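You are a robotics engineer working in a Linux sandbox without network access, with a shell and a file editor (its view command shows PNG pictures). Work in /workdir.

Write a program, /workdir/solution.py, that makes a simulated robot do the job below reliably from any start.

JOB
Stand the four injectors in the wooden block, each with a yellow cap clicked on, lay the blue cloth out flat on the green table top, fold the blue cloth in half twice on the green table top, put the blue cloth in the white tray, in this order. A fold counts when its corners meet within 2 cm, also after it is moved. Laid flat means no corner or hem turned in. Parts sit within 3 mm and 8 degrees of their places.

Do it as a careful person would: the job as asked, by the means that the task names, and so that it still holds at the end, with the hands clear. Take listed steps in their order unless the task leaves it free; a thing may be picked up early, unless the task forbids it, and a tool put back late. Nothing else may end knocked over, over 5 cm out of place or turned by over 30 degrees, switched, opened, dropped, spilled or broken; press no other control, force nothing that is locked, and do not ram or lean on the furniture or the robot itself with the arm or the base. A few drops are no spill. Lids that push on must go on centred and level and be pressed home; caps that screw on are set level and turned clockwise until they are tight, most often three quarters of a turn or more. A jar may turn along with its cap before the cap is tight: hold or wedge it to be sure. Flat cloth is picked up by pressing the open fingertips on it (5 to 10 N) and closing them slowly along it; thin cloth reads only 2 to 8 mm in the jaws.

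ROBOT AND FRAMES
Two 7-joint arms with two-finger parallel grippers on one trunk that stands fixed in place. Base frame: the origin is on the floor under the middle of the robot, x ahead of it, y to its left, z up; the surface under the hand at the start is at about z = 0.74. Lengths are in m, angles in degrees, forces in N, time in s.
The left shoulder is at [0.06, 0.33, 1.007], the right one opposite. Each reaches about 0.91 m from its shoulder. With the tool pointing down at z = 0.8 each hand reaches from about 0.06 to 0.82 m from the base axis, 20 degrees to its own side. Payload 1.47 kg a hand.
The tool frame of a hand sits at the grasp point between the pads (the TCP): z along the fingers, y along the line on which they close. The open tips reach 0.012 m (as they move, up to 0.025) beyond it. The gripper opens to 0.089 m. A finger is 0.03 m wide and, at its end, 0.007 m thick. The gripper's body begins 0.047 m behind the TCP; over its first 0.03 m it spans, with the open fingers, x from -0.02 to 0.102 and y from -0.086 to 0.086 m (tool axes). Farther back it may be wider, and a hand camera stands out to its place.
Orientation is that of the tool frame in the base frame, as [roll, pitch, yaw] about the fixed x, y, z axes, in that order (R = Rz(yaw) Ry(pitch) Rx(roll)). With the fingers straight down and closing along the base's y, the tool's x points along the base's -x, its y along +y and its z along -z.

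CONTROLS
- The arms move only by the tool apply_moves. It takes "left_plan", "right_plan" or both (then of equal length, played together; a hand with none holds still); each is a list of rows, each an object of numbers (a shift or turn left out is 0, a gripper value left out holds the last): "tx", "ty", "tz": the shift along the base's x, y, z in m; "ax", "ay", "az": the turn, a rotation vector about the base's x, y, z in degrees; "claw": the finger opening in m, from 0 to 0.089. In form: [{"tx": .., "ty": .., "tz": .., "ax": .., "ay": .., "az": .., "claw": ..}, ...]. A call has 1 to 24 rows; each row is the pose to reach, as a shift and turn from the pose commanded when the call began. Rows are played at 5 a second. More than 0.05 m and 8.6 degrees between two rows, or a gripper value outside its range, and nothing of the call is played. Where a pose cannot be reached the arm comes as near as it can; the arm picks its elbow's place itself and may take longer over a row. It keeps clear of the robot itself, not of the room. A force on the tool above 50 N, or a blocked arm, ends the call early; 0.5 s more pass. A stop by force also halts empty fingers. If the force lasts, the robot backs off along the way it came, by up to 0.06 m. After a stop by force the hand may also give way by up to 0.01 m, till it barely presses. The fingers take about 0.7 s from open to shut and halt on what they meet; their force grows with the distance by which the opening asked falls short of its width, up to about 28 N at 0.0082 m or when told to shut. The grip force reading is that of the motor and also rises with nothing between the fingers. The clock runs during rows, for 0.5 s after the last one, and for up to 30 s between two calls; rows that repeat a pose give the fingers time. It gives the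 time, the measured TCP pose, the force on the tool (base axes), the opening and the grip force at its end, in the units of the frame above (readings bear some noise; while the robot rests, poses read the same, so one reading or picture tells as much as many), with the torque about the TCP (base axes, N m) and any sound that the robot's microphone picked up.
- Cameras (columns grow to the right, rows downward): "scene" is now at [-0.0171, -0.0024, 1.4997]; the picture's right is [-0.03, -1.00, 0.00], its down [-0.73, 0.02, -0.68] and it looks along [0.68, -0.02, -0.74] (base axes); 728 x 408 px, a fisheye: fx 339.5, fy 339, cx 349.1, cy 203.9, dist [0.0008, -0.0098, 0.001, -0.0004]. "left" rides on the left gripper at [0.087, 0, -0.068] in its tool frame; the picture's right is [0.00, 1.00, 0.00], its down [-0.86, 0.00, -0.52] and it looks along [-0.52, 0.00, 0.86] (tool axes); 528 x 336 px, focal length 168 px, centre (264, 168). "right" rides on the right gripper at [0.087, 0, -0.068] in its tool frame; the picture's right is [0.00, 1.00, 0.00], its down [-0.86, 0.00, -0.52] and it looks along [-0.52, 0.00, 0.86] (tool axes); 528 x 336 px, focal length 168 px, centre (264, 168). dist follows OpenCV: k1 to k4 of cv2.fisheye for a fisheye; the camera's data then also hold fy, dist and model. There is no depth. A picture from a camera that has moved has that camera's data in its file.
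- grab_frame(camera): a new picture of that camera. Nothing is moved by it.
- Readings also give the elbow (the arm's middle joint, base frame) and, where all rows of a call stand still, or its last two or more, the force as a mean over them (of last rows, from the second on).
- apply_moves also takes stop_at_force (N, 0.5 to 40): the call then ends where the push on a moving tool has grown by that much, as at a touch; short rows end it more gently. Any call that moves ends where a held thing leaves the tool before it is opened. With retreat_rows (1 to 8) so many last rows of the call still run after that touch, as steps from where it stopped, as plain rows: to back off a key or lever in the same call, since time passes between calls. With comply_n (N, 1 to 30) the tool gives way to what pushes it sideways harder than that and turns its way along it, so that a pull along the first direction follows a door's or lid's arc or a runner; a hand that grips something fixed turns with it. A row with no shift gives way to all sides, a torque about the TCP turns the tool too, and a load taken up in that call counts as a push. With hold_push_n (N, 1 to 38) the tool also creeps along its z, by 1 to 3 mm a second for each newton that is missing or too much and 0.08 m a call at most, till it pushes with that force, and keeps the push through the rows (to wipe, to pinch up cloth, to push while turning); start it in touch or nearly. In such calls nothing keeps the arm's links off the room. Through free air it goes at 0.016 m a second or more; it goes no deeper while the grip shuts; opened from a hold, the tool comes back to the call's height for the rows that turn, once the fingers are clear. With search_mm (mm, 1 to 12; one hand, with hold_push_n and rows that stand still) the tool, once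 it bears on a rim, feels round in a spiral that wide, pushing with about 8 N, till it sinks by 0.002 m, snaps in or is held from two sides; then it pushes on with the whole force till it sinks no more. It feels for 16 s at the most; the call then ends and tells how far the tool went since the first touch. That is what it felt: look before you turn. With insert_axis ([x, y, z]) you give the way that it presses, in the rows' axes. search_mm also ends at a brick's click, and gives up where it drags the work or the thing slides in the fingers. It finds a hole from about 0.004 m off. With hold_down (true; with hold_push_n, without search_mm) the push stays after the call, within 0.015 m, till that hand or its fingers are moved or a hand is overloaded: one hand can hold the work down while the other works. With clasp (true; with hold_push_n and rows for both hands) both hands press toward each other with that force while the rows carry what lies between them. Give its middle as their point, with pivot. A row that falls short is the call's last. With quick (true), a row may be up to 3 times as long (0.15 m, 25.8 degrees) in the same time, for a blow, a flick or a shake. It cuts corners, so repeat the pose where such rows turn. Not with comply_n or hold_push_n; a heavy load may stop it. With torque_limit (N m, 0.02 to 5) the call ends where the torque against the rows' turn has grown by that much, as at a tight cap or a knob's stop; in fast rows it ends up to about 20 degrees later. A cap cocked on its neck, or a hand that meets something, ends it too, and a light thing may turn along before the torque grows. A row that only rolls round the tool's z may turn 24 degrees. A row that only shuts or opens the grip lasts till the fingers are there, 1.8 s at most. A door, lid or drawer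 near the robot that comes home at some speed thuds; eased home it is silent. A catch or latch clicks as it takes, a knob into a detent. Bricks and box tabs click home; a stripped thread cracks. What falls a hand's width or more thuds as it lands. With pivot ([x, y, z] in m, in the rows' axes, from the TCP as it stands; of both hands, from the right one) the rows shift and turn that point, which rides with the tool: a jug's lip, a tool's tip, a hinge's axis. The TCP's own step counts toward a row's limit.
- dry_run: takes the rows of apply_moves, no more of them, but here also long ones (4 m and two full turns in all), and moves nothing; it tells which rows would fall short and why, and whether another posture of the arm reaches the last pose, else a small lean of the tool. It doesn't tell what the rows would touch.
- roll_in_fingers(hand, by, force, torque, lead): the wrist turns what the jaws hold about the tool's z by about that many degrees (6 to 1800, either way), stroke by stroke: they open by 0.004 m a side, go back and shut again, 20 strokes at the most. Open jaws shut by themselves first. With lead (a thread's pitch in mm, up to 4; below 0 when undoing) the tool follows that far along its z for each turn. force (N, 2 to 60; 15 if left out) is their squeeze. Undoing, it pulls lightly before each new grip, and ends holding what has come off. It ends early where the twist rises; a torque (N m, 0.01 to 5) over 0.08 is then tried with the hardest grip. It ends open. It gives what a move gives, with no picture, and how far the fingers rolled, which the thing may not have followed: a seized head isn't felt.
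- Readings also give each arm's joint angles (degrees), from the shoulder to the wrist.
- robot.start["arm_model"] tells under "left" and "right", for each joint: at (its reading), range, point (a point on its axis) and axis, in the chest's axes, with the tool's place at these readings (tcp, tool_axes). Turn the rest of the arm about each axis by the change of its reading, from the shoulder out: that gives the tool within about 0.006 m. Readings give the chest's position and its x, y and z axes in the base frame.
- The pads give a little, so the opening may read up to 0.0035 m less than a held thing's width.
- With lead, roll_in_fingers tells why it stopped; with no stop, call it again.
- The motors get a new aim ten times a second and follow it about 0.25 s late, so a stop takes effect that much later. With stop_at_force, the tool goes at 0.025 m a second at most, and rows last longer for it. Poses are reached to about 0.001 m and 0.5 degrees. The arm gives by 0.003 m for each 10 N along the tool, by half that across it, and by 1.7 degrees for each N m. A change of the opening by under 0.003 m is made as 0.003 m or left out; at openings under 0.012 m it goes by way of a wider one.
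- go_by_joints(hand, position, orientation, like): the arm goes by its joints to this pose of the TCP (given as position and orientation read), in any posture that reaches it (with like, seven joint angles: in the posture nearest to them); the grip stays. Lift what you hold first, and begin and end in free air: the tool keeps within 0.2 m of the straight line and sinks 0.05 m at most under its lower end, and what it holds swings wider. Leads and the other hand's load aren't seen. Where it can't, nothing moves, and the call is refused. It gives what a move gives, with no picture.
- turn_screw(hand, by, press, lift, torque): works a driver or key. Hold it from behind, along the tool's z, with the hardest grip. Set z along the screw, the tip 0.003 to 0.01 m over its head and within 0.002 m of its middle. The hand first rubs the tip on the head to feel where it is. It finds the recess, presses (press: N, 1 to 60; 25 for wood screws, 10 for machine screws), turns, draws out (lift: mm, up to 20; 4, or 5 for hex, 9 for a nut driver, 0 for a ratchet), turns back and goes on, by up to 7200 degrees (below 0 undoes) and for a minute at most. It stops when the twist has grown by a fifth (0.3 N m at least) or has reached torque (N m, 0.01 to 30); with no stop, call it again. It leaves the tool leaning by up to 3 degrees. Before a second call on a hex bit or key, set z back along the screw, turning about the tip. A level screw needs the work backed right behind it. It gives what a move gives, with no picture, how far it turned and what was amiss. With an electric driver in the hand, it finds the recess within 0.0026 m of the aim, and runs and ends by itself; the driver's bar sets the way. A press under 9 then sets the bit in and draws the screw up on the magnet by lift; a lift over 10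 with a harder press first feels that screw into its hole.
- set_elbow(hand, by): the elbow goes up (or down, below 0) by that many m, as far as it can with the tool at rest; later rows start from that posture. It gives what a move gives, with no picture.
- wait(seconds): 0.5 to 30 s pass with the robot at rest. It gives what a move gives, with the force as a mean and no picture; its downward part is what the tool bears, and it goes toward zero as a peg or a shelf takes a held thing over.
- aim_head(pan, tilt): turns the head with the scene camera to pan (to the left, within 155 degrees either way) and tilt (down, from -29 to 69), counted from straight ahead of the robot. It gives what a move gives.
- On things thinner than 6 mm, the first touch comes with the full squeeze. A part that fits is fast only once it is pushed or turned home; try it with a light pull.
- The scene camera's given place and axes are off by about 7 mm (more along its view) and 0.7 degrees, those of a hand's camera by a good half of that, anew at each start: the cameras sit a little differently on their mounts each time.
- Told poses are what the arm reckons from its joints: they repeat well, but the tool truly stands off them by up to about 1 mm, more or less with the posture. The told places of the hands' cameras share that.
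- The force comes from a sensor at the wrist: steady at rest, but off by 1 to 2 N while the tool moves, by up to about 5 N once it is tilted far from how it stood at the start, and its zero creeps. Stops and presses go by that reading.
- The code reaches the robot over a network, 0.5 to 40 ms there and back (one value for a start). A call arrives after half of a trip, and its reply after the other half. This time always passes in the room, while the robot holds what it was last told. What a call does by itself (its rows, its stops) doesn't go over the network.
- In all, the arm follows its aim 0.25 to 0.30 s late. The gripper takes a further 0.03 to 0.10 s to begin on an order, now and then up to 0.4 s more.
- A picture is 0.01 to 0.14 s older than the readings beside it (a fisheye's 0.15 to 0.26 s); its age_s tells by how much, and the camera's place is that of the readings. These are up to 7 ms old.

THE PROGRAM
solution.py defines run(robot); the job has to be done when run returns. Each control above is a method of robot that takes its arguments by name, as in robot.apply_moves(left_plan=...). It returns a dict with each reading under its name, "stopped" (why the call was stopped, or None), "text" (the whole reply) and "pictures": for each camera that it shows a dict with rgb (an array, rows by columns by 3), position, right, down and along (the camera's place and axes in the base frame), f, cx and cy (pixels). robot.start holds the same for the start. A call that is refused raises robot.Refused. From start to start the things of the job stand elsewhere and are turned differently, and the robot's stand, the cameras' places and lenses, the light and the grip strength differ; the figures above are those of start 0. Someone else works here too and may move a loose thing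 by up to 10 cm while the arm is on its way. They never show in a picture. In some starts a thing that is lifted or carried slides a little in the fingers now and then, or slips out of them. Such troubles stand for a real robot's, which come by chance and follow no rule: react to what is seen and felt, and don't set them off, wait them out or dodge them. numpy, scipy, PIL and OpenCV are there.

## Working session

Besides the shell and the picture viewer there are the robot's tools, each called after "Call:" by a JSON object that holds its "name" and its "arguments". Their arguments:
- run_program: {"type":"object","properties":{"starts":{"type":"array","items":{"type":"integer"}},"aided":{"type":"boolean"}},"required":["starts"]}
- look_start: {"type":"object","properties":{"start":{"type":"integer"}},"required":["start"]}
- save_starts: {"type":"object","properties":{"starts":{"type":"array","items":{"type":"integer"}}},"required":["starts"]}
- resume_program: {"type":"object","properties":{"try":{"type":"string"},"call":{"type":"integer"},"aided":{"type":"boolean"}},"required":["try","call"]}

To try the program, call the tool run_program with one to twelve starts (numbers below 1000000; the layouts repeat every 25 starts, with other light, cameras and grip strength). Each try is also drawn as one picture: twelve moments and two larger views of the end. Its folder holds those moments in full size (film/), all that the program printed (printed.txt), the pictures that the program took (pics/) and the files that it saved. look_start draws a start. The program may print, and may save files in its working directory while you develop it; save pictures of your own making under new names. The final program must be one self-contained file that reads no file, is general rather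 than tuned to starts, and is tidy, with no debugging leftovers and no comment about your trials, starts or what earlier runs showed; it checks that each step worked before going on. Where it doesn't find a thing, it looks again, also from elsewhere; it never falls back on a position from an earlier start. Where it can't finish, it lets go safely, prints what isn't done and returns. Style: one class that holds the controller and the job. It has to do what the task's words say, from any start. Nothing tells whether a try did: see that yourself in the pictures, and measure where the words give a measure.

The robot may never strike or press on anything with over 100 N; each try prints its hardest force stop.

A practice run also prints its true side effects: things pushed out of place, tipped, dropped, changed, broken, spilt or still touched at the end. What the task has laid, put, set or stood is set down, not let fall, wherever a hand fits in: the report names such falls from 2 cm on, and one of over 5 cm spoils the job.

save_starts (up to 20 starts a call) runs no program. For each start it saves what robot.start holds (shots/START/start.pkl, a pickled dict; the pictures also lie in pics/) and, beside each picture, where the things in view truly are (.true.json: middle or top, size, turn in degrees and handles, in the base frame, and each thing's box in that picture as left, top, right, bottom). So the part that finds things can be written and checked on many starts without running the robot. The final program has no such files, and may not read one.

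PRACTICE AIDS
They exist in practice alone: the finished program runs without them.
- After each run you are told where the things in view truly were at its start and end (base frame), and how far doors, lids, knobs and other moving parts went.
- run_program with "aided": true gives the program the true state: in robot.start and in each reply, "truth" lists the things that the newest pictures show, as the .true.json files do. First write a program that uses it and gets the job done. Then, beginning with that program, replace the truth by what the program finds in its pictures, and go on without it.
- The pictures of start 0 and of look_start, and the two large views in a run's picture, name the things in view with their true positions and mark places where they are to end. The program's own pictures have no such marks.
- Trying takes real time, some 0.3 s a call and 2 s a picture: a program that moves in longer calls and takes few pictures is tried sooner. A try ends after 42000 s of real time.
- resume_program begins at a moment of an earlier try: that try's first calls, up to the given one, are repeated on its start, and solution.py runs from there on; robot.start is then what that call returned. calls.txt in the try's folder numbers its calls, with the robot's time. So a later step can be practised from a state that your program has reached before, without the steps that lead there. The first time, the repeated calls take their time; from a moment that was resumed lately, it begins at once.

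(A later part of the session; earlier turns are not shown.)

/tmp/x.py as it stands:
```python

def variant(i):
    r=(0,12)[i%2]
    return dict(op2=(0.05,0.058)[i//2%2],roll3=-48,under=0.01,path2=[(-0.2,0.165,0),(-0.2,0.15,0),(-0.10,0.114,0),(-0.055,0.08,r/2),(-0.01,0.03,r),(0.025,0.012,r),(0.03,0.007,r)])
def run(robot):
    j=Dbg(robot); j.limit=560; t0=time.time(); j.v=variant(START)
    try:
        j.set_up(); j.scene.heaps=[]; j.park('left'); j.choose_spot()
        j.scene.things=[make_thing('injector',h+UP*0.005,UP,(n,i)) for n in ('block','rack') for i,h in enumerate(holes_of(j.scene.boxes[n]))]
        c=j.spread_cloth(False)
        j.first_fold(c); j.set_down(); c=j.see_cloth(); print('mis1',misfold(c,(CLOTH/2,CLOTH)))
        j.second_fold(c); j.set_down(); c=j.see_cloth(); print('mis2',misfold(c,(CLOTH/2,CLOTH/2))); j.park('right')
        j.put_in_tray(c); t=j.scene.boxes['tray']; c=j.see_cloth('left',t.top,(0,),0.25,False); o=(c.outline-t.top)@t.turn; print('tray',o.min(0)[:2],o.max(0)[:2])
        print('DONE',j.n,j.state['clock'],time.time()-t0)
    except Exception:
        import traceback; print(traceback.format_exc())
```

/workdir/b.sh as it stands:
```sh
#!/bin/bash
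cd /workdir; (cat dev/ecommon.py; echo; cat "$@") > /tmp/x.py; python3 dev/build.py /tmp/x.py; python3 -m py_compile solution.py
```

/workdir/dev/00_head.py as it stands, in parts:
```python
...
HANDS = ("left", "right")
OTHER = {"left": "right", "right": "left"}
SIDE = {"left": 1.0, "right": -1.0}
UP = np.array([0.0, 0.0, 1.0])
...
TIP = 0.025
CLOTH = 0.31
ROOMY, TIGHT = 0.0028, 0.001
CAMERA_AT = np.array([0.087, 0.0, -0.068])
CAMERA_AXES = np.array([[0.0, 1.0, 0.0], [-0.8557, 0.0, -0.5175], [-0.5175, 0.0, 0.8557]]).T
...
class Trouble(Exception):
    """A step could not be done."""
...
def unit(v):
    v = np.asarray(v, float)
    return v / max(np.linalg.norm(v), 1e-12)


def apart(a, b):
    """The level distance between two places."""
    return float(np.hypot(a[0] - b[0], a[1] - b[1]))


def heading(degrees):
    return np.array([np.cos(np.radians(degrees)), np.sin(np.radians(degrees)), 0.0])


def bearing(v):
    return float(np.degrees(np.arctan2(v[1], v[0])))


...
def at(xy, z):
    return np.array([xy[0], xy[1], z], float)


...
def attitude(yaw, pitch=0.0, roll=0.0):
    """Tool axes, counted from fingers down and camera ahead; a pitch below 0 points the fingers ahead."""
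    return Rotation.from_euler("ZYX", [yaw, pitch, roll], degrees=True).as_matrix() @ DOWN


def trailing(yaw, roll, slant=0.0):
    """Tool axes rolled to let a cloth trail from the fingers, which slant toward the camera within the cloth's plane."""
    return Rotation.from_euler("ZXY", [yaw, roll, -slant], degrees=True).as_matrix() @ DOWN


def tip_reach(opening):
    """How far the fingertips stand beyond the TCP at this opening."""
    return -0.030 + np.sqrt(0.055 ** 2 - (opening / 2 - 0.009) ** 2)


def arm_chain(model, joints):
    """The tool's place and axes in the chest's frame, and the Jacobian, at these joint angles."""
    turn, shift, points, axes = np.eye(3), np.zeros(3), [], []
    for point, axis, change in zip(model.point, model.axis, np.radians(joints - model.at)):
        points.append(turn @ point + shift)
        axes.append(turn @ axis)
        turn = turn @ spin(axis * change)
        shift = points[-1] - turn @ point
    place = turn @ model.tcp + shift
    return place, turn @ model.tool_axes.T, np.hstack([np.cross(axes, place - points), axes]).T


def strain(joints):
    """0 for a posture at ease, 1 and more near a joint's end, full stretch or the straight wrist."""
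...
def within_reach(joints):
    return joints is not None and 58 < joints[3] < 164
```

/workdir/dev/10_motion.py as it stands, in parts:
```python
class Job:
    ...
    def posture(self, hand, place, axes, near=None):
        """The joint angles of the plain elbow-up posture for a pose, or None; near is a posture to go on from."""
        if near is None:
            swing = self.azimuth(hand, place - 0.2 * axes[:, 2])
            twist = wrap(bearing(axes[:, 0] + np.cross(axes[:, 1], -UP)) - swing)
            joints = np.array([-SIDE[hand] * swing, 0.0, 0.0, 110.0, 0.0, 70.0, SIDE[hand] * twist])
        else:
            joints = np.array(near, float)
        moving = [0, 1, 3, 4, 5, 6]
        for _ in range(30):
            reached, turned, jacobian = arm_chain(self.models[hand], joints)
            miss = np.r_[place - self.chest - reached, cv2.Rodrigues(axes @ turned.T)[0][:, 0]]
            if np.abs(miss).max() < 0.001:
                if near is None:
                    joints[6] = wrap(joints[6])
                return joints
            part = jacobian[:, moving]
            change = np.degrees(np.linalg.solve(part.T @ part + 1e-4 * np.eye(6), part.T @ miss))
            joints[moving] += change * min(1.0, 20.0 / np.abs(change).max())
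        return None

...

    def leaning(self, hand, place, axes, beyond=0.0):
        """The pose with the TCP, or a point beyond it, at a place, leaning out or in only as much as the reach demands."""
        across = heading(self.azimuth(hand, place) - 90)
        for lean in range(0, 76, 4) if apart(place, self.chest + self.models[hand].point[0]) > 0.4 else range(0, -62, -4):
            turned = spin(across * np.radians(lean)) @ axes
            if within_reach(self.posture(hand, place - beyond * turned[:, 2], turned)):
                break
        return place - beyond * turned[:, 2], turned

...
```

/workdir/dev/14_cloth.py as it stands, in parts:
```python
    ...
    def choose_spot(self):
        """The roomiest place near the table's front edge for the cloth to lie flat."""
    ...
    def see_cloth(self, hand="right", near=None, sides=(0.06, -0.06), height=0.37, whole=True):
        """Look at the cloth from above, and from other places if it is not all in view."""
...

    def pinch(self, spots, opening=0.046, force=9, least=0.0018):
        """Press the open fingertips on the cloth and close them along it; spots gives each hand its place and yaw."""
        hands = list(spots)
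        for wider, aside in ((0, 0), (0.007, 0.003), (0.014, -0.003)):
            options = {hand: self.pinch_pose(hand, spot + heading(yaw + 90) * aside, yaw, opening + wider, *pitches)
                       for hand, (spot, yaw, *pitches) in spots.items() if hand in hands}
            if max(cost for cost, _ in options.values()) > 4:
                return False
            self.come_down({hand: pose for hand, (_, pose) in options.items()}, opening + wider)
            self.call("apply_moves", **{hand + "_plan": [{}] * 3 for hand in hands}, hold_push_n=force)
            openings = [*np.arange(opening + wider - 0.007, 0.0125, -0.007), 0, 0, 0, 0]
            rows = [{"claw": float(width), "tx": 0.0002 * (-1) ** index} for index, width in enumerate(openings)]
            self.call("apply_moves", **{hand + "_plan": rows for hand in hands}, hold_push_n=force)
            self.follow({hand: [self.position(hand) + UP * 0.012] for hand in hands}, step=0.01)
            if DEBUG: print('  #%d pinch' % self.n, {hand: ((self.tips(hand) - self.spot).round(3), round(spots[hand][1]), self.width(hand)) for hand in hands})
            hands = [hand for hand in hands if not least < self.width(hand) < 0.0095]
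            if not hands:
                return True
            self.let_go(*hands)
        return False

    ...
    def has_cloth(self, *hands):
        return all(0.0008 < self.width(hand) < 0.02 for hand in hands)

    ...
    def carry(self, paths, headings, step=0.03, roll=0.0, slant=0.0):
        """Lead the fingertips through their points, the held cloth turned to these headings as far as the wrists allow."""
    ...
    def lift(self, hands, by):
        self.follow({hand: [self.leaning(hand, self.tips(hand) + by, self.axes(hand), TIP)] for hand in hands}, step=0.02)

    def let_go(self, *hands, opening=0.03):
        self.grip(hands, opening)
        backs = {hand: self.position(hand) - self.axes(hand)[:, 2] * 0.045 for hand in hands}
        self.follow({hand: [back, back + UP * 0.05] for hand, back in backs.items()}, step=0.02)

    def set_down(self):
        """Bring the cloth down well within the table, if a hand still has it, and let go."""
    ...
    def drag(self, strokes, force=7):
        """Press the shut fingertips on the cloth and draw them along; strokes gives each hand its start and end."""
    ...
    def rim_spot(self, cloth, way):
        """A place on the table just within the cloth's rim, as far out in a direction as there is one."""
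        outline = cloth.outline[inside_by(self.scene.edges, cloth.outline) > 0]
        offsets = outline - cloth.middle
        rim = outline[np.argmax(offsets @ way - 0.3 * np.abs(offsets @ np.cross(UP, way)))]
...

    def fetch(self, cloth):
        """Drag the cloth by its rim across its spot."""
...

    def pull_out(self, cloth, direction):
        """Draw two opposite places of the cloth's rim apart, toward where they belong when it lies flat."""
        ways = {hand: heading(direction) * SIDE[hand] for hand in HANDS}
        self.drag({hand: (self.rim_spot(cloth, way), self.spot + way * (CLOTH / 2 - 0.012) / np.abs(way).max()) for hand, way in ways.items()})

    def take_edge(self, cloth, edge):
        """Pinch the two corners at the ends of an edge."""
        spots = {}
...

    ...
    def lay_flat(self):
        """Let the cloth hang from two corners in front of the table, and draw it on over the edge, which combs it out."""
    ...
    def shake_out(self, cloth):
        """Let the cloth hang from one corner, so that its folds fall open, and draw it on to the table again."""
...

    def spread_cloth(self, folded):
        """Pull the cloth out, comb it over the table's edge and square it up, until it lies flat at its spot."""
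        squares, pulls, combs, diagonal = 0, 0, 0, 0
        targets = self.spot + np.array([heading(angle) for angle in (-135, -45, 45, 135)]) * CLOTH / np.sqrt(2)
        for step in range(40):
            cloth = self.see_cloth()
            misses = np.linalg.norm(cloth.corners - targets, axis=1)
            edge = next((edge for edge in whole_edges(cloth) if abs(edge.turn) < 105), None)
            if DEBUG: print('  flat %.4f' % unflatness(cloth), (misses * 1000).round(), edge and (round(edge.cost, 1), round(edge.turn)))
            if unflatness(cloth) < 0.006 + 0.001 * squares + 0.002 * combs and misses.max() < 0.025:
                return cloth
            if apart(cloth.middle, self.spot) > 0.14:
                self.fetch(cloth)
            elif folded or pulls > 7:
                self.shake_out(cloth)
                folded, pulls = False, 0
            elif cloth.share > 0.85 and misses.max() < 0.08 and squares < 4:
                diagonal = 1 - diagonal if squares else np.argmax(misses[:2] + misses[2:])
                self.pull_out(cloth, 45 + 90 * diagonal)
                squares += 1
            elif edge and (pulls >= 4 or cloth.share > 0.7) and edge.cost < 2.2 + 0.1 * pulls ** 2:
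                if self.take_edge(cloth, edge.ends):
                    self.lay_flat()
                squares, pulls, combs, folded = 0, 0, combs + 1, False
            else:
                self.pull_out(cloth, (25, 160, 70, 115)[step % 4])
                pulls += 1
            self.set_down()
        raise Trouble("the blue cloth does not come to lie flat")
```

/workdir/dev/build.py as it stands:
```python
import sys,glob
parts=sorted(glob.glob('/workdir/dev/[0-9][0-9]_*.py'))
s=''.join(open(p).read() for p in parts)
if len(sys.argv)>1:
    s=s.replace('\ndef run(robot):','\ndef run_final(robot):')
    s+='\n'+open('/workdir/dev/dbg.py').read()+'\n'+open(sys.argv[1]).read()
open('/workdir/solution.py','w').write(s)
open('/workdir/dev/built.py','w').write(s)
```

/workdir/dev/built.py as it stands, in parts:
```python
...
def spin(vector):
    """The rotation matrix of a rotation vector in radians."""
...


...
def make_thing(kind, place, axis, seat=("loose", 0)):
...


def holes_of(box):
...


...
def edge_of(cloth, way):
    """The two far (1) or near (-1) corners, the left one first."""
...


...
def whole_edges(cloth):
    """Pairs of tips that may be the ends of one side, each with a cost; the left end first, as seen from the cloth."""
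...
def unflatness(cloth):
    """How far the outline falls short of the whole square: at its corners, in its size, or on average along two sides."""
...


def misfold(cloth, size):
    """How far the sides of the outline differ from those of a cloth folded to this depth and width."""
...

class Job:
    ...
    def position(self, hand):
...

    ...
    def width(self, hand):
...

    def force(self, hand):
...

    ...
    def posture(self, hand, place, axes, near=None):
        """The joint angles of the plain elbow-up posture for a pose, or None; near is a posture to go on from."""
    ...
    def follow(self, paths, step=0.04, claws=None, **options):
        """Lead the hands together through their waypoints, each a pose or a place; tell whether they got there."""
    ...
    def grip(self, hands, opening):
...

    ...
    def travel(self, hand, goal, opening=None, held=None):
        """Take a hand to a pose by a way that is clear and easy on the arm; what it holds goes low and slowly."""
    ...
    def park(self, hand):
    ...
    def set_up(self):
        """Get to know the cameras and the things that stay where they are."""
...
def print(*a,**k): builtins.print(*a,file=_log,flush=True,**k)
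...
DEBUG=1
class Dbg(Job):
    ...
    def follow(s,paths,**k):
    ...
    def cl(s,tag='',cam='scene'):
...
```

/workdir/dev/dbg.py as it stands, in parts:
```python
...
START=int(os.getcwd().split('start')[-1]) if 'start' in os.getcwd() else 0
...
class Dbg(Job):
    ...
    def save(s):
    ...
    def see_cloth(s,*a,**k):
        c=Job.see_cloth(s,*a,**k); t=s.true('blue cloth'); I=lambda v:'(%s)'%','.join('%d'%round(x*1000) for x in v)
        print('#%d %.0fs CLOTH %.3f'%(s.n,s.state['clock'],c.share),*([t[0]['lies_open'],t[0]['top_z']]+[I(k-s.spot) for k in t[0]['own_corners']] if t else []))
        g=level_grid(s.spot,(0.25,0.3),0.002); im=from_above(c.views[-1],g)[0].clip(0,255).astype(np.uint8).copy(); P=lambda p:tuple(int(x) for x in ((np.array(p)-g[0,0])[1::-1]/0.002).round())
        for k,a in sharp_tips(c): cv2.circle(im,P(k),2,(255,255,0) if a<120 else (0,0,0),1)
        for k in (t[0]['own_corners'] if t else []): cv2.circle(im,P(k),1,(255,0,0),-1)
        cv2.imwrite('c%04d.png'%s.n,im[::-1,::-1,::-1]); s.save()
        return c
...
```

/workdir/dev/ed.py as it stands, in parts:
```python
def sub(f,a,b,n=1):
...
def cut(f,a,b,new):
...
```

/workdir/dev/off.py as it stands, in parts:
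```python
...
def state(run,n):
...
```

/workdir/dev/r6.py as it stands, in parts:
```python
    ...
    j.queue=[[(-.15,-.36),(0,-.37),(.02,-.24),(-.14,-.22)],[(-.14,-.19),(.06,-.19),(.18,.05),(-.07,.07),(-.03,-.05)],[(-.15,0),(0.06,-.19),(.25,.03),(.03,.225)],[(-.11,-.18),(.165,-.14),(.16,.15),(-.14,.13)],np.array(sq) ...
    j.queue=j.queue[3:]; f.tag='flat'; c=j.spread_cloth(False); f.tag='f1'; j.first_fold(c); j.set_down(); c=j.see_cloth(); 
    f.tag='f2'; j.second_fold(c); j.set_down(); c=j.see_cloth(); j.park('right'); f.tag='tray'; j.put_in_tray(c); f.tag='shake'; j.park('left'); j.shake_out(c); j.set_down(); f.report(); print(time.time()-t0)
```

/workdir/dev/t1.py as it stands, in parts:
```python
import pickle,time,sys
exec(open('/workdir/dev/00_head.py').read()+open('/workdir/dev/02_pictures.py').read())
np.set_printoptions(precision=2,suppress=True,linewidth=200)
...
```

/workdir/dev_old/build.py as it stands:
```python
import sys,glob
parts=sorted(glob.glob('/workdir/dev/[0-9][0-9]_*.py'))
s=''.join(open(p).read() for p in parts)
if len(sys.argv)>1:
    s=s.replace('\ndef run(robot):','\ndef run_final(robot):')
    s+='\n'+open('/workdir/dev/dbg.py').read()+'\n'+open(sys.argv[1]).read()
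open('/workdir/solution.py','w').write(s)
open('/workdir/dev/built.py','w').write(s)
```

```bash
cd /workdir && cat dev/ed.py && cp dev/15_folding.py dev/old15b.txt && cat > dev/15_folding.py <<'E'

    # ------------------------------------------------------------------ folding the cloth

    def first_fold(self, cloth):
        """Lift the cloth by the middles of two sides and draw it down doubled, with the crease ahead."""
        beyond = apart(self.spot, self.chest + self.models["right"].point[0]) - 0.55
        end = self.spot + [0.04, 0, 0] - np.clip(beyond, 0, 0.05) * np.array([1, 1, 0])
        left, right = (edge_of(cloth, 1) + edge_of(cloth, -1)) / 2
        along = unit(right - left)
        self.facing, headings = dict.fromkeys(HANDS, 0), dict.fromkeys(HANDS, -90)
        if not self.pinch({"left": (left + along * 0.018, bearing(along)), "right": (right - along * 0.018, bearing(along))}):
            return False
        half = apart(*map(self.tips, HANDS)) / 2
        self.lift(HANDS, UP * 0.08)
        path = [(-0.2, 0.19), (-0.2, 0.16), (-0.15, 0.115), (-0.09, 0.07), (-0.04, 0.025), (0, 0.011)]
        if not self.carry({hand: [end + [x, SIDE[hand] * half, z] for x, z in path] for hand in HANDS}, headings, 0.025, -22):
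            return False
        self.let_go(*HANDS, opening=0.022)
        return True

    def pull_straight(self):
        """Draw the ridges of a pinch out of both layers of the doubled cloth."""
        for way in (1, -1):
            cloth = self.see_cloth()
            ends, opposite = edge_of(cloth, way), edge_of(cloth, -way)
            spots = ends + (opposite - ends) * 0.15
            along = unit(spots[0] - spots[1])
            self.drag({hand: (spot - SIDE[hand] * along * 0.045, spot - SIDE[hand] * along * 0.01) for hand, spot in zip(HANDS, spots)})
            self.set_down()

    @staticmethod
    def crease_poses(middle, turn, lean, half=0.056):
        """The poses of two hands that hold a crease back to back, the right one farther away, leaning apart."""
        poses = {}
        for hand, pitch in (("right", lean), ("left", 22 - lean)):
            axes = attitude(turn + 90 + 90 * SIDE[hand], pitch)
            poses[hand] = (middle - heading(turn) * SIDE[hand] * half - TIP * axes[:, 2], axes)
        return poses

    def second_fold(self, cloth, opening):
        """Lift the doubled cloth by the middles of its long sides and draw it down doubled again, with the crease to the left."""
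        closed, loose = edge_of(cloth, 1).mean(axis=0), edge_of(cloth, -1).mean(axis=0)
        along, here = unit(closed - loose), (closed + loose) / 2
        path = [(-0.23, 0.165), (-0.23, 0.15), (-0.13, 0.114), (-0.085, 0.08), (-0.04, 0.03), (-0.005, 0.012), (0, 0.007)]

        def stops(end):
            return [(here + UP * 0.04, bearing(along)), (here + UP * 0.16, CREASE_TURN)] + [
                (end + heading(CREASE_TURN + 90) * ahead + UP * height, CREASE_TURN) for ahead, height in path]

        def effort(choice):
            lean, x, y = choice
            postures = [self.posture(hand, *pose) for stop in stops(self.spot + [x, y, 0])
                        for hand, pose in self.crease_poses(*stop, lean).items()]
            return max(strain(joints) + (not within_reach(joints)) for joints in postures) + abs(lean - self.v["lean"]) / 40 + 4 * abs(x - 0.05) - 4 * y

        lean, x, y = min(product((-3, 4, 11, 18), (-0.01, 0.02, 0.05), (0.03, -0.02)), key=effort)
        if DEBUG: print('  fold2', lean, x, y, effort((lean, x, y)))
        aside = np.cross(along, UP) * 0.0025
        if not self.pinch({"right": (closed - along * 0.02 + aside, bearing(along), [lean]),
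                           "left": (loose + along * 0.02 + aside, bearing(-along), [22 - lean])}, opening, self.v["force"], 1):
            return None
        half = apart(*map(self.tips, HANDS)) / 2
        self.follow({hand: [self.position(hand) + UP * 0.025] for hand in HANDS}, step=0.02)
        self.cl("tent", "left")
        if self.width("left") < 0.003 or self.v.get("abort"):
            self.follow({hand: [self.position(hand) - UP * 0.025] for hand in HANDS}, step=0.02)
            return None
        end = self.spot + [x, y, 0]
        poses = [self.crease_poses(*stop, lean, half) for stop in stops(end)[1:]]
        self.follow({hand: [pose[hand] for pose in poses[:3]] for hand in HANDS}, step=0.025)
        self.cl("hang2", "left")
        self.follow({hand: [pose[hand] for pose in poses[3:]] for hand in HANDS}, step=0.025)
        self.let_go(*HANDS, opening=0.022)
        return end

    def skimming(self, spot, axes, opening):
        """The pose with the tip of the lower finger just above the table at a spot."""
        tip = axes @ [0, np.sign(-axes[2, 1]) * (opening / 2 + 0.007), tip_reach(opening)]
        return at(spot, self.scene.table + 0.002 + 0.012 * abs(axes[2, 0])) - tip, axes

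    def tray_poses(self, slant, turn, short):
        """The poses that draw the cloth by its crease over the tray's rim and lay it in, turned and short of the middle by so much."""
        tray = self.scene.boxes["tray"]
        axes, middle = trailing(tray.yaw + turn, -35, slant), at(tray.top, self.scene.table) - tray.turn[:, 0] * short
        return [(middle + heading(tray.yaw + 90 + turn * part) * ahead + UP * height - TIP * axes[:, 2], axes) for ahead, height, part
                in ((-0.19, 0.05, 0), (-0.08, 0.06, 0), (0.03, 0.045, 1), (0.075, 0.034, 1), (0.068, 0.017, 1))]

    def put_in_tray(self, cloth):
        """Take the folded cloth by its crease, draw it over the tray's rim and lay it in."""
        along, outward = heading(CREASE_TURN), heading(CREASE_TURN + 90)
        offsets = cloth.outline - cloth.middle
        crease = cloth.middle + outward * ((offsets[np.abs(offsets @ along) < 0.02] @ outward).max() - self.v["under"])

        def grasp(slant):
            return self.skimming(crease, trailing(CREASE_TURN, -48 + slant / 3, slant), 0.036)

        def effort(choice):
            slant, turn, short = choice
            poses = [grasp(slant), *self.tray_poses(*choice)]
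            return max(0.7, *(strain(self.posture("left", *pose)) for pose in poses)) + slant / 100 + turn / 60 + short * 10

        slant, turn, short = min(product(range(0, 48, 4), (0, 6, 12, 20), (0, 0.015)), key=effort)
        place, axes = grasp(slant)
        self.travel("left", (place + outward * 0.03 + UP * 0.06, axes), 0.036)
        self.follow({"left": [place + outward * 0.03, place]}, step=0.012)
        self.grip("left", 0)
        if DEBUG: print('  retake', slant, turn, short, effort((slant, turn, short)), self.width("left"), self.force("left"))
        self.follow({"left": [place + outward * 0.025 + UP * 0.015, *self.tray_poses(slant, turn, short)]}, step=0.022)
        held = self.has_cloth("left")
        self.let_go("left", opening=0.022)
        return held
E
python3 - <<'E'
exec(open('dev/ed.py').read())
sub('00_head.py','CLOTH = 0.31\n','CLOTH = 0.31\nCREASE_TURN = -25.0\n')
f='14_cloth.py'
sub(f,'force=9, least=0.0018):','force=9, tries=3):')
sub(f,'((0, 0), (0.007, 0.003), (0.014, -0.003)):','((0, 0), (0.007, 0.003), (0.014, -0.003))[:tries]:')
sub(f,'if not least < self','if not 0.0015 < self')
sub(f,'''    def pull_out(self, cloth, direction):
        """Draw two opposite places of the cloth's rim apart, toward where they belong when it lies flat."""
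        ways = {hand: heading(direction) * SIDE[hand] for hand in HANDS}
        self.drag({hand: (self.rim_spot(cloth, way), self.spot + way * (CLOTH / 2 - 0.012) / np.abs(way).max()) for hand, way in ways.items()})
''','''    def pull_out(self, cloth, direction, turn=0):
        """Draw two opposite places of the cloth's rim apart, toward where they belong when it lies flat, turned by so much."""
        way = heading(direction + turn)
        rim = way * (CLOTH / 2 - 0.012) / np.abs(way).max()
        self.drag({hand: (self.rim_spot(cloth, heading(direction) * SIDE[hand]), self.spot + rim * SIDE[hand]) for hand in HANDS})
''')
s=open('dev/'+f).read(); s=s[:s.index('    def spread_cloth')]+'''    def spread_cloth(self, folded):
        """Pull the cloth out, comb it over the table's edge and square it up, until it lies flat at its spot."""
        squares, pulls, combs, turns, diagonal = 0, 0, 0, 0, 0
        targets = self.spot + np.array([heading(angle) for angle in (-135, -45, 45, 135)]) * CLOTH / np.sqrt(2)
        for step in range(60):
            cloth = self.see_cloth()
            misses = np.linalg.norm(cloth.corners - targets, axis=1)
            edge = next((edge for edge in whole_edges(cloth) if abs(edge.turn) < (50 if combs and not pulls else 105)), None)
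            if DEBUG: print('  flat %.4f' % unflatness(cloth), (misses * 1000).round(), edge and (round(edge.cost, 1), round(edge.turn)))
            if unflatness(cloth) < 0.006 + 0.001 * squares + 0.002 * min(combs, 3) and misses.max() < 0.025:
                return cloth
            if apart(cloth.middle, self.spot) > 0.14:
                self.fetch(cloth)
            elif folded or pulls > 7:
                self.shake_out(cloth)
                folded, pulls, turns = False, 0, 0
            elif cloth.share > (0.8 if squares < 2 else 0.92) and misses.max() < 0.08 and squares < 4:
                diagonal = 1 - diagonal if squares else np.argmax(misses[:2] + misses[2:])
                self.pull_out(cloth, 45 + 90 * diagonal)
                squares += 1
            elif turns and cloth.share > 0.6:
                self.pull_out(cloth, 135, -90)
                squares, turns = 4, turns - 1
            elif edge and (pulls >= 4 or cloth.share > 0.7) and edge.cost < 2.2 + 0.1 * pulls ** 2 + 0.4 * squares:
                if self.take_edge(cloth, edge.ends):
                    self.lay_flat()
                squares, pulls, combs, turns = 0, 0, combs + 1, 2
            else:
                self.pull_out(cloth, (25, 160, 70, 115)[step % 4])
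                pulls += 1
            self.set_down()
        raise Trouble("the blue cloth does not come to lie flat")
'''
open('dev/'+f,'w').write(s)
E
./fo.sh 037 | grep -v 'F1\|^ R' | cut -c1-260
```

```text
def sub(f,a,b,n=1):
    f='/workdir/dev/'+f if not f.startswith('/') else f
    s=open(f).read(); assert a in s,(f,a); open(f,'w').write(s.replace(a,b) if n==0 else s.replace(a,b,n))
def cut(f,a,b,new):
    f='/workdir/dev/'+f
    s=open(f).read(); i=s.index(a); k=s.index(b,i+1) if b else len(s); open(f,'w').write(s[:i]+new+s[k:])
75: 75:21/158 d 90:32/151 d 107:53/99 d 122:56/99 d 138:60/91 d 153:55/101 Pl25,r21 180:94/22 d 194:102/9 Pl25,r25
76: 73:29/134 d 87:75/57 Pl24,r19 114:99/14 d 128:103/7 Pl24,r24
78: 74:23/157 d 89:61/104 d 104:63/73 d 118:77/82 d 132:77/100 d 147:78/88 Pl24,r36 173:75/74 Pl28,r24 200:94/18 d 216:101/8 Pl24,r24
79: 76:21/166 d 89:48/113 d 106:47/97 d 120:64/78 d 136:63/79 d 151:66/55 Pl27,r27 180:94/18 d 194:101/11 d 209:102/7 Pl27,r27
80: 73:29/124 d 86:73/112 d 100:77/62 Pl24,r9 Pr35 133:73/79 Pl29,r29 158:90/22 d 172:99/20 d 186:103/6 Pl24,r24
81: 75:30/135 d 91:52/82 d 107:62/154 d 121:77/84 d 138:86/82 d 153:92/54 d 170:93/31 d 184:90/32 d 200:101/8 Pl24,r24
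83: 75:20/160 d 89:32/133 d 105:56/70 d 120:70/59 d 137:74/75 d 151:79/63 Pl26,r0 Pr26 187:85/42 Pl29,r29 215:84/36 d 232:84/29 d 247:82/33 d 264:80/26 Pl0,r32 ! left hand out of reach, approached as far as the arm can: row 5 (row 5: the arm would meet the oth
84: 74:21/152 d 89:32/113 d 103:58/161 d 118:59/115 d 132:77/99 Pl27,r20 165:78/137 Pl24,r27 191:92/24 d 207:96/37 d 221:92/34 d 237:98/36 d 251:92/32 LOST Pl0,r24 Pl24 287:95/18 d 303:104/6 Pl27,r27
86: 76:20/152 d 89:39/103 d 103:67/80 d 119:68/96 d 136:82/63 Pl23,r23 166:82/47 Pl27,r23 195:93/16 d 210:101/14 d 227:102/10 Pl23,r23
87: 73:24/137 d 87:64/98 d 101:54/121 d 115:75/71 Pl29,r0 Pr29 150:94/25 d 164:101/12 d 178:103/10 Pl29,r29
88: 75:37/105 d 88:76/152 d 106:69/99 d 121:78/64 d 136:86/75 Pl4,r27 Pl27 170:95/22 d 184:102/14 d 198:103/8 Pl27,r27
89: 73:25/138 d 86:36/94 d 100:77/75 d 114:84/77 d 128:84/103 Pl23,r23 163:68/121 d 177:68/113 d 191:71/122 Pl19,r27 223:67/105 d 237:70/90 d 251:74/58 Pl23,r19 278:94/40 d 293:97/18 d 310:98/19 d 325:102/9 Pl23,r23
```

```bash
cd /workdir && python3 - <<'E'
exec(open('dev/ed.py').read())
f='14_cloth.py'
cut(f,'    def spread_cloth',None,'''    def turn_round(self, cloth):
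        """Turn the cloth on the table, so that its near side becomes the far one, and look at it again."""
        for _ in range(2):
            self.pull_out(cloth, 135, -90)
            self.set_down()
            cloth = self.see_cloth()
        return cloth

    def spread_cloth(self, folded):
        """Pull the cloth out, comb it over the table's edge and square it up, until it lies flat at its spot."""
        squares, pulls, combs, diagonal = 0, 0, 0, 0
        targets = self.spot + np.array([heading(angle) for angle in (-135, -45, 45, 135)]) * CLOTH / np.sqrt(2)
        for step in range(50):
            cloth = self.see_cloth()
            misses = np.linalg.norm(cloth.corners - targets, axis=1)
            edge = next((edge for edge in whole_edges(cloth) if abs(edge.turn) < 105), None)
            hemmed = combs and not pulls and cloth.share > 0.7 and unflatness(cloth) < 0.045
            if DEBUG: print('  flat %.4f' % unflatness(cloth), (misses * 1000).round(), edge and (round(edge.cost, 1), round(edge.turn)))
            if unflatness(cloth) < 0.006 + 0.001 * squares + 0.002 * min(combs, 3) and misses.max() < 0.025:
                return cloth
            if apart(cloth.middle, self.spot) > 0.14:
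                self.fetch(cloth)
            elif folded or pulls > 7:
                self.shake_out(cloth)
                folded, pulls = False, 0
            elif cloth.share > (0.8 if squares < 2 else 0.92) and misses.max() < 0.08 and squares < 4:
                diagonal = 1 - diagonal if squares else np.argmax(misses[:2] + misses[2:])
                self.pull_out(cloth, 45 + 90 * diagonal)
                squares += 1
            elif hemmed or edge and (pulls >= 4 or cloth.share > 0.7) and edge.cost < 2.2 + 0.1 * pulls ** 2:
                cloth = self.turn_round(cloth) if hemmed else cloth
                if self.take_edge(cloth, edge_of(cloth, 1) if hemmed else edge.ends):
                    self.lay_flat()
                squares, pulls, combs = 0, 0, combs + 1
            else:
                self.pull_out(cloth, (25, 160, 70, 115)[step % 4])
                pulls += 1
            self.set_down()
        raise Trouble("the blue cloth does not come to lie flat")
''')
sub('dbg.py',"im[::-1,::-1,::-1]); s.save()","im[::-1,::-1,::-1]); s.outline=c.outline; s.save()")
E
cat > dev/e21.py <<'E'
def variant(i): return dict(under=0.01,lean=(11,18)[i%2],force=12)
def run(robot):
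    j=Dbg(robot); j.limit=1100; t0=time.time(); j.v=variant(START)
    try:
        j.set_up(); j.scene.heaps=[]; j.park('left'); j.choose_spot()
        j.scene.things=[make_thing('injector',h+UP*0.005,UP,(n,i)) for n in ('block','rack') for i,h in enumerate(holes_of(j.scene.boxes[n]))]
        for cycle in (0,1):
            c=j.spread_cloth(cycle>0)
            j.first_fold(c); j.set_down()
            for k,op in enumerate((0.05,0.05,0.053,0.047,0.05)):
                c=j.see_cloth(); print('mis1',misfold(c,(CLOTH/2,CLOTH))); j.v['abort']=cycle and k==0
                e=j.second_fold(c,op); j.set_down()
                if e is not None: break
                j.pull_straight()
            c=j.see_cloth(); o=(c.outline-e)@spin([0,0,np.radians(CREASE_TURN)]); print('mis2 %.3f'%misfold(c,(CLOTH/2,CLOTH/2)),*(np.r_[o.min(0)[:2],o.max(0)[:2]]*1000).round().astype(int))
        j.park('right')
        j.put_in_tray(c); t=j.scene.boxes['tray']; c=j.see_cloth('left',t.top,(0,),0.25,False); o=(c.outline-t.top)@t.turn; print('tray',*(np.r_[o.min(0)[:2],o.max(0)[:2]]*1000).round().astype(int))
        print('DONE',j.n,j.state['clock'],time.time()-t0)
    except Exception:
        import traceback; print(traceback.format_exc())
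E
sed -i "s/e20.py/e21.py/; s/j.second_fold(c);/j.second_fold(c,.05);/" dev/r6.py; python3 dev/r6.py 2>&1 | grep -v "pinch\|drag\|flat 0\|taut" | cut -c1-130 | tr '\n' ';' | sed 's/@/\n@/g; s/  */ /g'
```

```text
@ 0.429 0.426; fold2 18 0.05 0.03 1.2297005960276177; retake 8 0 0 0.7799999999999999 0.0035 [0. 0. 0.]; 7s; flat 39s J6r=16.6; f1 42s; f2 55s gap=0.0296 J6l=21.5 J7l=179; tray 17s; shake 27s;3.5800373554229736;
@ 0.58 0.373; UNREACH flat left [0.768 0.164 0.884] (-40,-7,-8); swing flat left [0.38 0.45 1.09]; fold2 4 -0.01 0.03 2.0288148379057422; retake 28 0 0 1.0171067376693315 0.0035 [0. 0. 0.]; 7s; flat 42s; f1 42s; f2 55s J6l=7.21 J7l=177 gap=0.0293; tray 17s clr=0.00733; shake 28s;4.2332940101623535;
@ 0.38 0.275; fold2 18 0.05 0.03 0.6719385863946843; retake 0 0 0 0.7 0.0035 [0. 0. 0.]; 7s; flat 40s J4r=163; f1 41s; f2 53s gap=0.0323; tray 18s; shake 27s J4r=161;3.589346170425415;
@ 0.481 0.325; fold2 18 0.05 0.03 1.0166031419193682; retake 20 0 0 0.8999999999999999 0.0035 [0. 0. 0.]; 7s; flat 40s J6r=19.9; f1 41s; f2 54s J7l=171 gap=0.0323; tray 17s; shake 27s;3.5298705101013184;
@ 0.58 0.325; fold2 4 0.02 -0.02 1.6982369380838684; retake 28 0 0 0.98 0.0035 [0. 0. 0.]; 7s; flat 41s; f1 42s; f2 54s J6l=15.5 gap=0.0323; tray 17s clr=0.00733; shake 27s;4.014938592910767;
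@ 0.58 0.225; UNREACH flat left [0.765 0.01 0.843] (-40,-15,-8); fold2 4 0.05 0.03 1.1618142372157636; retake 32 0 0.015 1.4301774709893509 0.0035 [0. 0. 0.]; 7s; flat 40s; f1 41s; f2 53s J6l=22 gap=0.0323; tray 18s J6l=18.2 clr=0.00615; shake 28s;4.358829498291016;
@ 0.48 0.275; fold2 18 0.05 0.03 0.8945086451303171; retake 16 0 0 0.86 0.0035 [0. 0. 0.]; 7s; flat 40s J4r=162 J6r=21.1; f1 41s; f2 53s gap=0.0323; tray 17s; shake 27s;3.463320255279541;
@ 0.58 0.425; fold2 -3 0.02 -0.02 2.488230467517935; retake 44 12 0 1.5567024245192858 0.0035 [0. 0. 0.]; 7s; flat 40s; f1 43s; f2 55s J6l=-2.95 J7l=180 gap=0.0279; tray 17s clr=0.000253; shake 28s;5.265269756317139;
@ 0.53 0.225; fold2 11 0.05 0.03 0.9619810074705387; retake 28 6 0 1.122881599424137 0.0035 [0. 0. 0.]; 7s; flat 43s; f1 41s; f2 52s gap=0.0297; tray 18s clr=0.00757; shake 28s;4.183977842330933;
```

```bash
cd /workdir && grep -n "arm_chain" dev/[01]*.py && python3 - <<'E'
exec(open('dev/ed.py').read())
f='00_head.py'
sub(f,'''"""The tool's place and axes in the chest's frame, and the Jacobian, at these joint angles."""''','''"""The tool's place and axes in the chest's frame, the Jacobian and the joints' places, at these joint angles."""''')
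sub(f,"place - points), axes]).T\n","place - points), axes]).T, points\n")
f='10_motion.py'
sub(f,"reached, turned, jacobian = ","reached, turned, jacobian, _ = ")
sub(f,"    def leaning(",'''    def arm_gap(self, postures):
        """The least distance between the middle lines of the two forearms and wrists."""
        lines = [arm_chain(self.models[hand], joints)[3][3:] for hand, joints in postures.items()]
        first, second = (np.linspace(line[:-1], line[1:], 12).reshape(-1, 3) for line in lines)
        return np.linalg.norm(first[:, None] - second, axis=2).min()

    def leaning(''')
f='15_folding.py'
cut(f,'    @staticmethod\n    def crease_poses','    def skimming','''    @staticmethod
    def crease_poses(far, lean, middle, turn, half=0.056):
        """The poses of two hands that hold a crease back to back, one of them farther away, leaning apart."""
        poses = {}
        for hand, sign, pitch in ((far, 1, lean), (OTHER[far], -1, 22 - lean)):
            axes = attitude(turn + 90 - 90 * sign, pitch)
            poses[hand] = (middle + heading(turn) * sign * half - TIP * axes[:, 2], axes)
        return poses

    def crease_effort(self, *placing):
        """How hard it is for the two arms to hold a crease like this, and to keep clear of each other."""
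        postures = {hand: self.posture(hand, *pose) for hand, pose in self.crease_poses(*placing).items()}
        if any(joints is None for joints in postures.values()):
            return 10.0
        return max(0.9, (0.175 - self.arm_gap(postures)) / 0.035, *(strain(joints) + (not within_reach(joints)) for joints in postures.values()))

    def second_fold(self, cloth, opening):
        """Lift the doubled cloth by the middles of its long sides and draw it down doubled again, with the crease to the left."""
        closed, loose = edge_of(cloth, 1).mean(axis=0), edge_of(cloth, -1).mean(axis=0)
        along, here = unit(closed - loose), (closed + loose) / 2
        path = [(-0.23, 0.165), (-0.23, 0.15), (-0.13, 0.114), (-0.085, 0.08), (-0.04, 0.03), (-0.005, 0.012), (0, 0.007)]

        def stops(turn, x, y):
            return [here + UP * 0.16] + [self.spot + [x, y, height] + heading(turn + 90) * ahead for ahead, height in path]

        def effort(choice):
            far, lean, turn, x, y = choice
            placings = [(here, bearing(along))] + [(stops(turn, x, y)[index], turn) for index in (0, 1, -1)]
            return (max(self.crease_effort(far, lean, *placing) for placing in placings)
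                    + abs(lean - self.v["lean"]) / 100 + abs(turn) / 200 - x - y)

        far, lean, turn, x, y = min(product(HANDS, (4, 11, 18), (0, -12, -24), (-0.05, 0, 0.05), (0.03, -0.02)), key=effort)
        if DEBUG: print('  fold2', far, lean, turn, x, y, '%.2f' % effort((far, lean, turn, x, y)))
        aside = np.cross(along, UP) * 0.0025
        if not self.pinch({far: (closed - along * 0.02 + aside, bearing(along), [lean]),
                           OTHER[far]: (loose + along * 0.02 + aside, bearing(-along), [22 - lean])}, opening, self.v["force"], 1):
            return None
        half = apart(*map(self.tips, HANDS)) / 2
        self.follow({hand: [self.position(hand) + UP * 0.025] for hand in HANDS}, step=0.02)
        self.cl("tent", OTHER[far])
        if self.width(OTHER[far]) < 0.003 or self.v.get("abort"):
            self.follow({hand: [self.position(hand) - UP * 0.025] for hand in HANDS}, step=0.02)
            return None
        poses = [self.crease_poses(far, lean, stop, turn, half) for stop in stops(turn, x, y)]
        self.follow({hand: [pose[hand] for pose in poses[:3]] for hand in HANDS}, step=0.025)
        self.cl("hang2", OTHER[far])
        self.follow({hand: [pose[hand] for pose in poses[3:]] for hand in HANDS}, step=0.025)
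        self.let_go(*HANDS, opening=0.022)
        return Record(middle=self.spot + [x, y, 0], turn=turn)

''')
sub(f,'def put_in_tray(self, cloth):','def put_in_tray(self, cloth, yaw):')
sub(f,'CREASE_TURN','yaw',0)
sub('00_head.py','CREASE_TURN = -25.0\n','')
sub('e21.py','o=(c.outline-e)@spin([0,0,np.radians(CREASE_TURN)])','o=(c.outline-e.middle)@spin([0,0,np.radians(e.turn)])')
sub('e21.py','put_in_tray(c)','put_in_tray(c,e.turn)')
sub('r6.py','j.second_fold(c,.05);','e=j.second_fold(c,.05);'); sub('r6.py','put_in_tray(c)','put_in_tray(c,e.turn)')
sub('r6.py',"j.queue=j.queue[3:];","j.queue=j.queue[3:]; j.queue[2]=np.array(j.queue[2])-np.clip(apart(j.spot,(.06,-.33))-.55,0,.05);")
E
python3 dev/r6.py 2>&1 | grep -v "pinch\|drag\|flat 0\|taut" | cut -c1-130 | tr '\n' ';' | sed 's/@/\n@/g; s/  */ /g; s/[0-9]\{8,\} 0.0035 .0. 0. 0.\]//g'
```

```text
dev/00_head.py:79:def arm_chain(model, joints):
dev/10_motion.py:64:            reached, turned, jacobian = arm_chain(self.models[hand], joints)

@ 0.429 0.426; fold2 left 18 0 -0.05 0.03 0.92; retake 8 0 0 0.; 7s; flat 39s J6r=16.6; f1 42s; f2 54s gap=0.0344; tray 17s; shake 27s;3.988800287246704;
@ 0.58 0.373; UNREACH flat left [0.768 0.164 0.884] (-40,-7,-8); swing flat left [0.38 0.45 1.09]; fold2 right 11 -12 -0.05 -0.02 1.16; retake 28 0 0 1.; 7s; flat 42s; f1 42s; f2 55s J6l=21 gap=0.0318; tray 18s clr=0.00733; shake 28s;4.798232555389404;
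@ 0.38 0.275; fold2 right 18 -12 0 0.03 0.93; retake 0 0 0 0.7 0.0035 [0. 0. 0.]; 7s; flat 40s J4r=163; f1 41s; f2 54s gap=0.0342; tray 18s; shake 27s J4r=161;4.203363656997681;
@ 0.481 0.325; fold2 right 18 -12 0 0.03 0.93; retake 20 0 0 0.; 7s; flat 40s J6r=19.9; f1 41s; f2 54s gap=0.0342; tray 18s; shake 27s;4.206556558609009;
@ 0.58 0.325; fold2 right 11 -12 -0.05 0.03 1.12; retake 24 0 0 0.; 7s; flat 41s; f1 42s; f2 54s J6l=20.9 gap=0.0318; tray 18s; shake 27s;4.7093822956085205;
@ 0.58 0.225; UNREACH flat left [0.765 0.01 0.843] (-40,-15,-8); fold2 right 11 -24 0 0.03 1.06; retake 32 0 0.015 1.; 7s; flat 40s; f1 41s; f2 53s gap=0.0278; tray 18s J6l=17.9 clr=0.00615; shake 28s;5.526740550994873;
@ 0.48 0.275; fold2 right 18 -24 0 0.03 0.99; retake 16 0 0 0.86 0.0035 [0. 0. 0.]; 7s; flat 40s J4r=162 J6r=21.1; f1 41s; f2 53s gap=0.0325; tray 17s; shake 27s;4.1404125690460205;
@ 0.58 0.425; fold2 right 11 -24 -0.05 -0.02 1.44; retake 44 12 0 1.; 7s; flat 40s; f1 43s; f2 55s J6l=16.3 J7l=173 gap=0.0297; tray 17s clr=0.000253; shake 28s;5.172531843185425;
@ 0.53 0.225; fold2 right 11 -24 0.05 0.03 1.01; retake 24 12 0 1.14 0.0035 [0. 0. 0.]; 7s; flat 43s; f1 41s; f2 52s gap=0.0299; tray 18s; shake 28s;4.850334405899048;
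```

```bash
cd /workdir && ./b.sh dev/e21.py && echo ok && nproc
```

```text
ok
2
```

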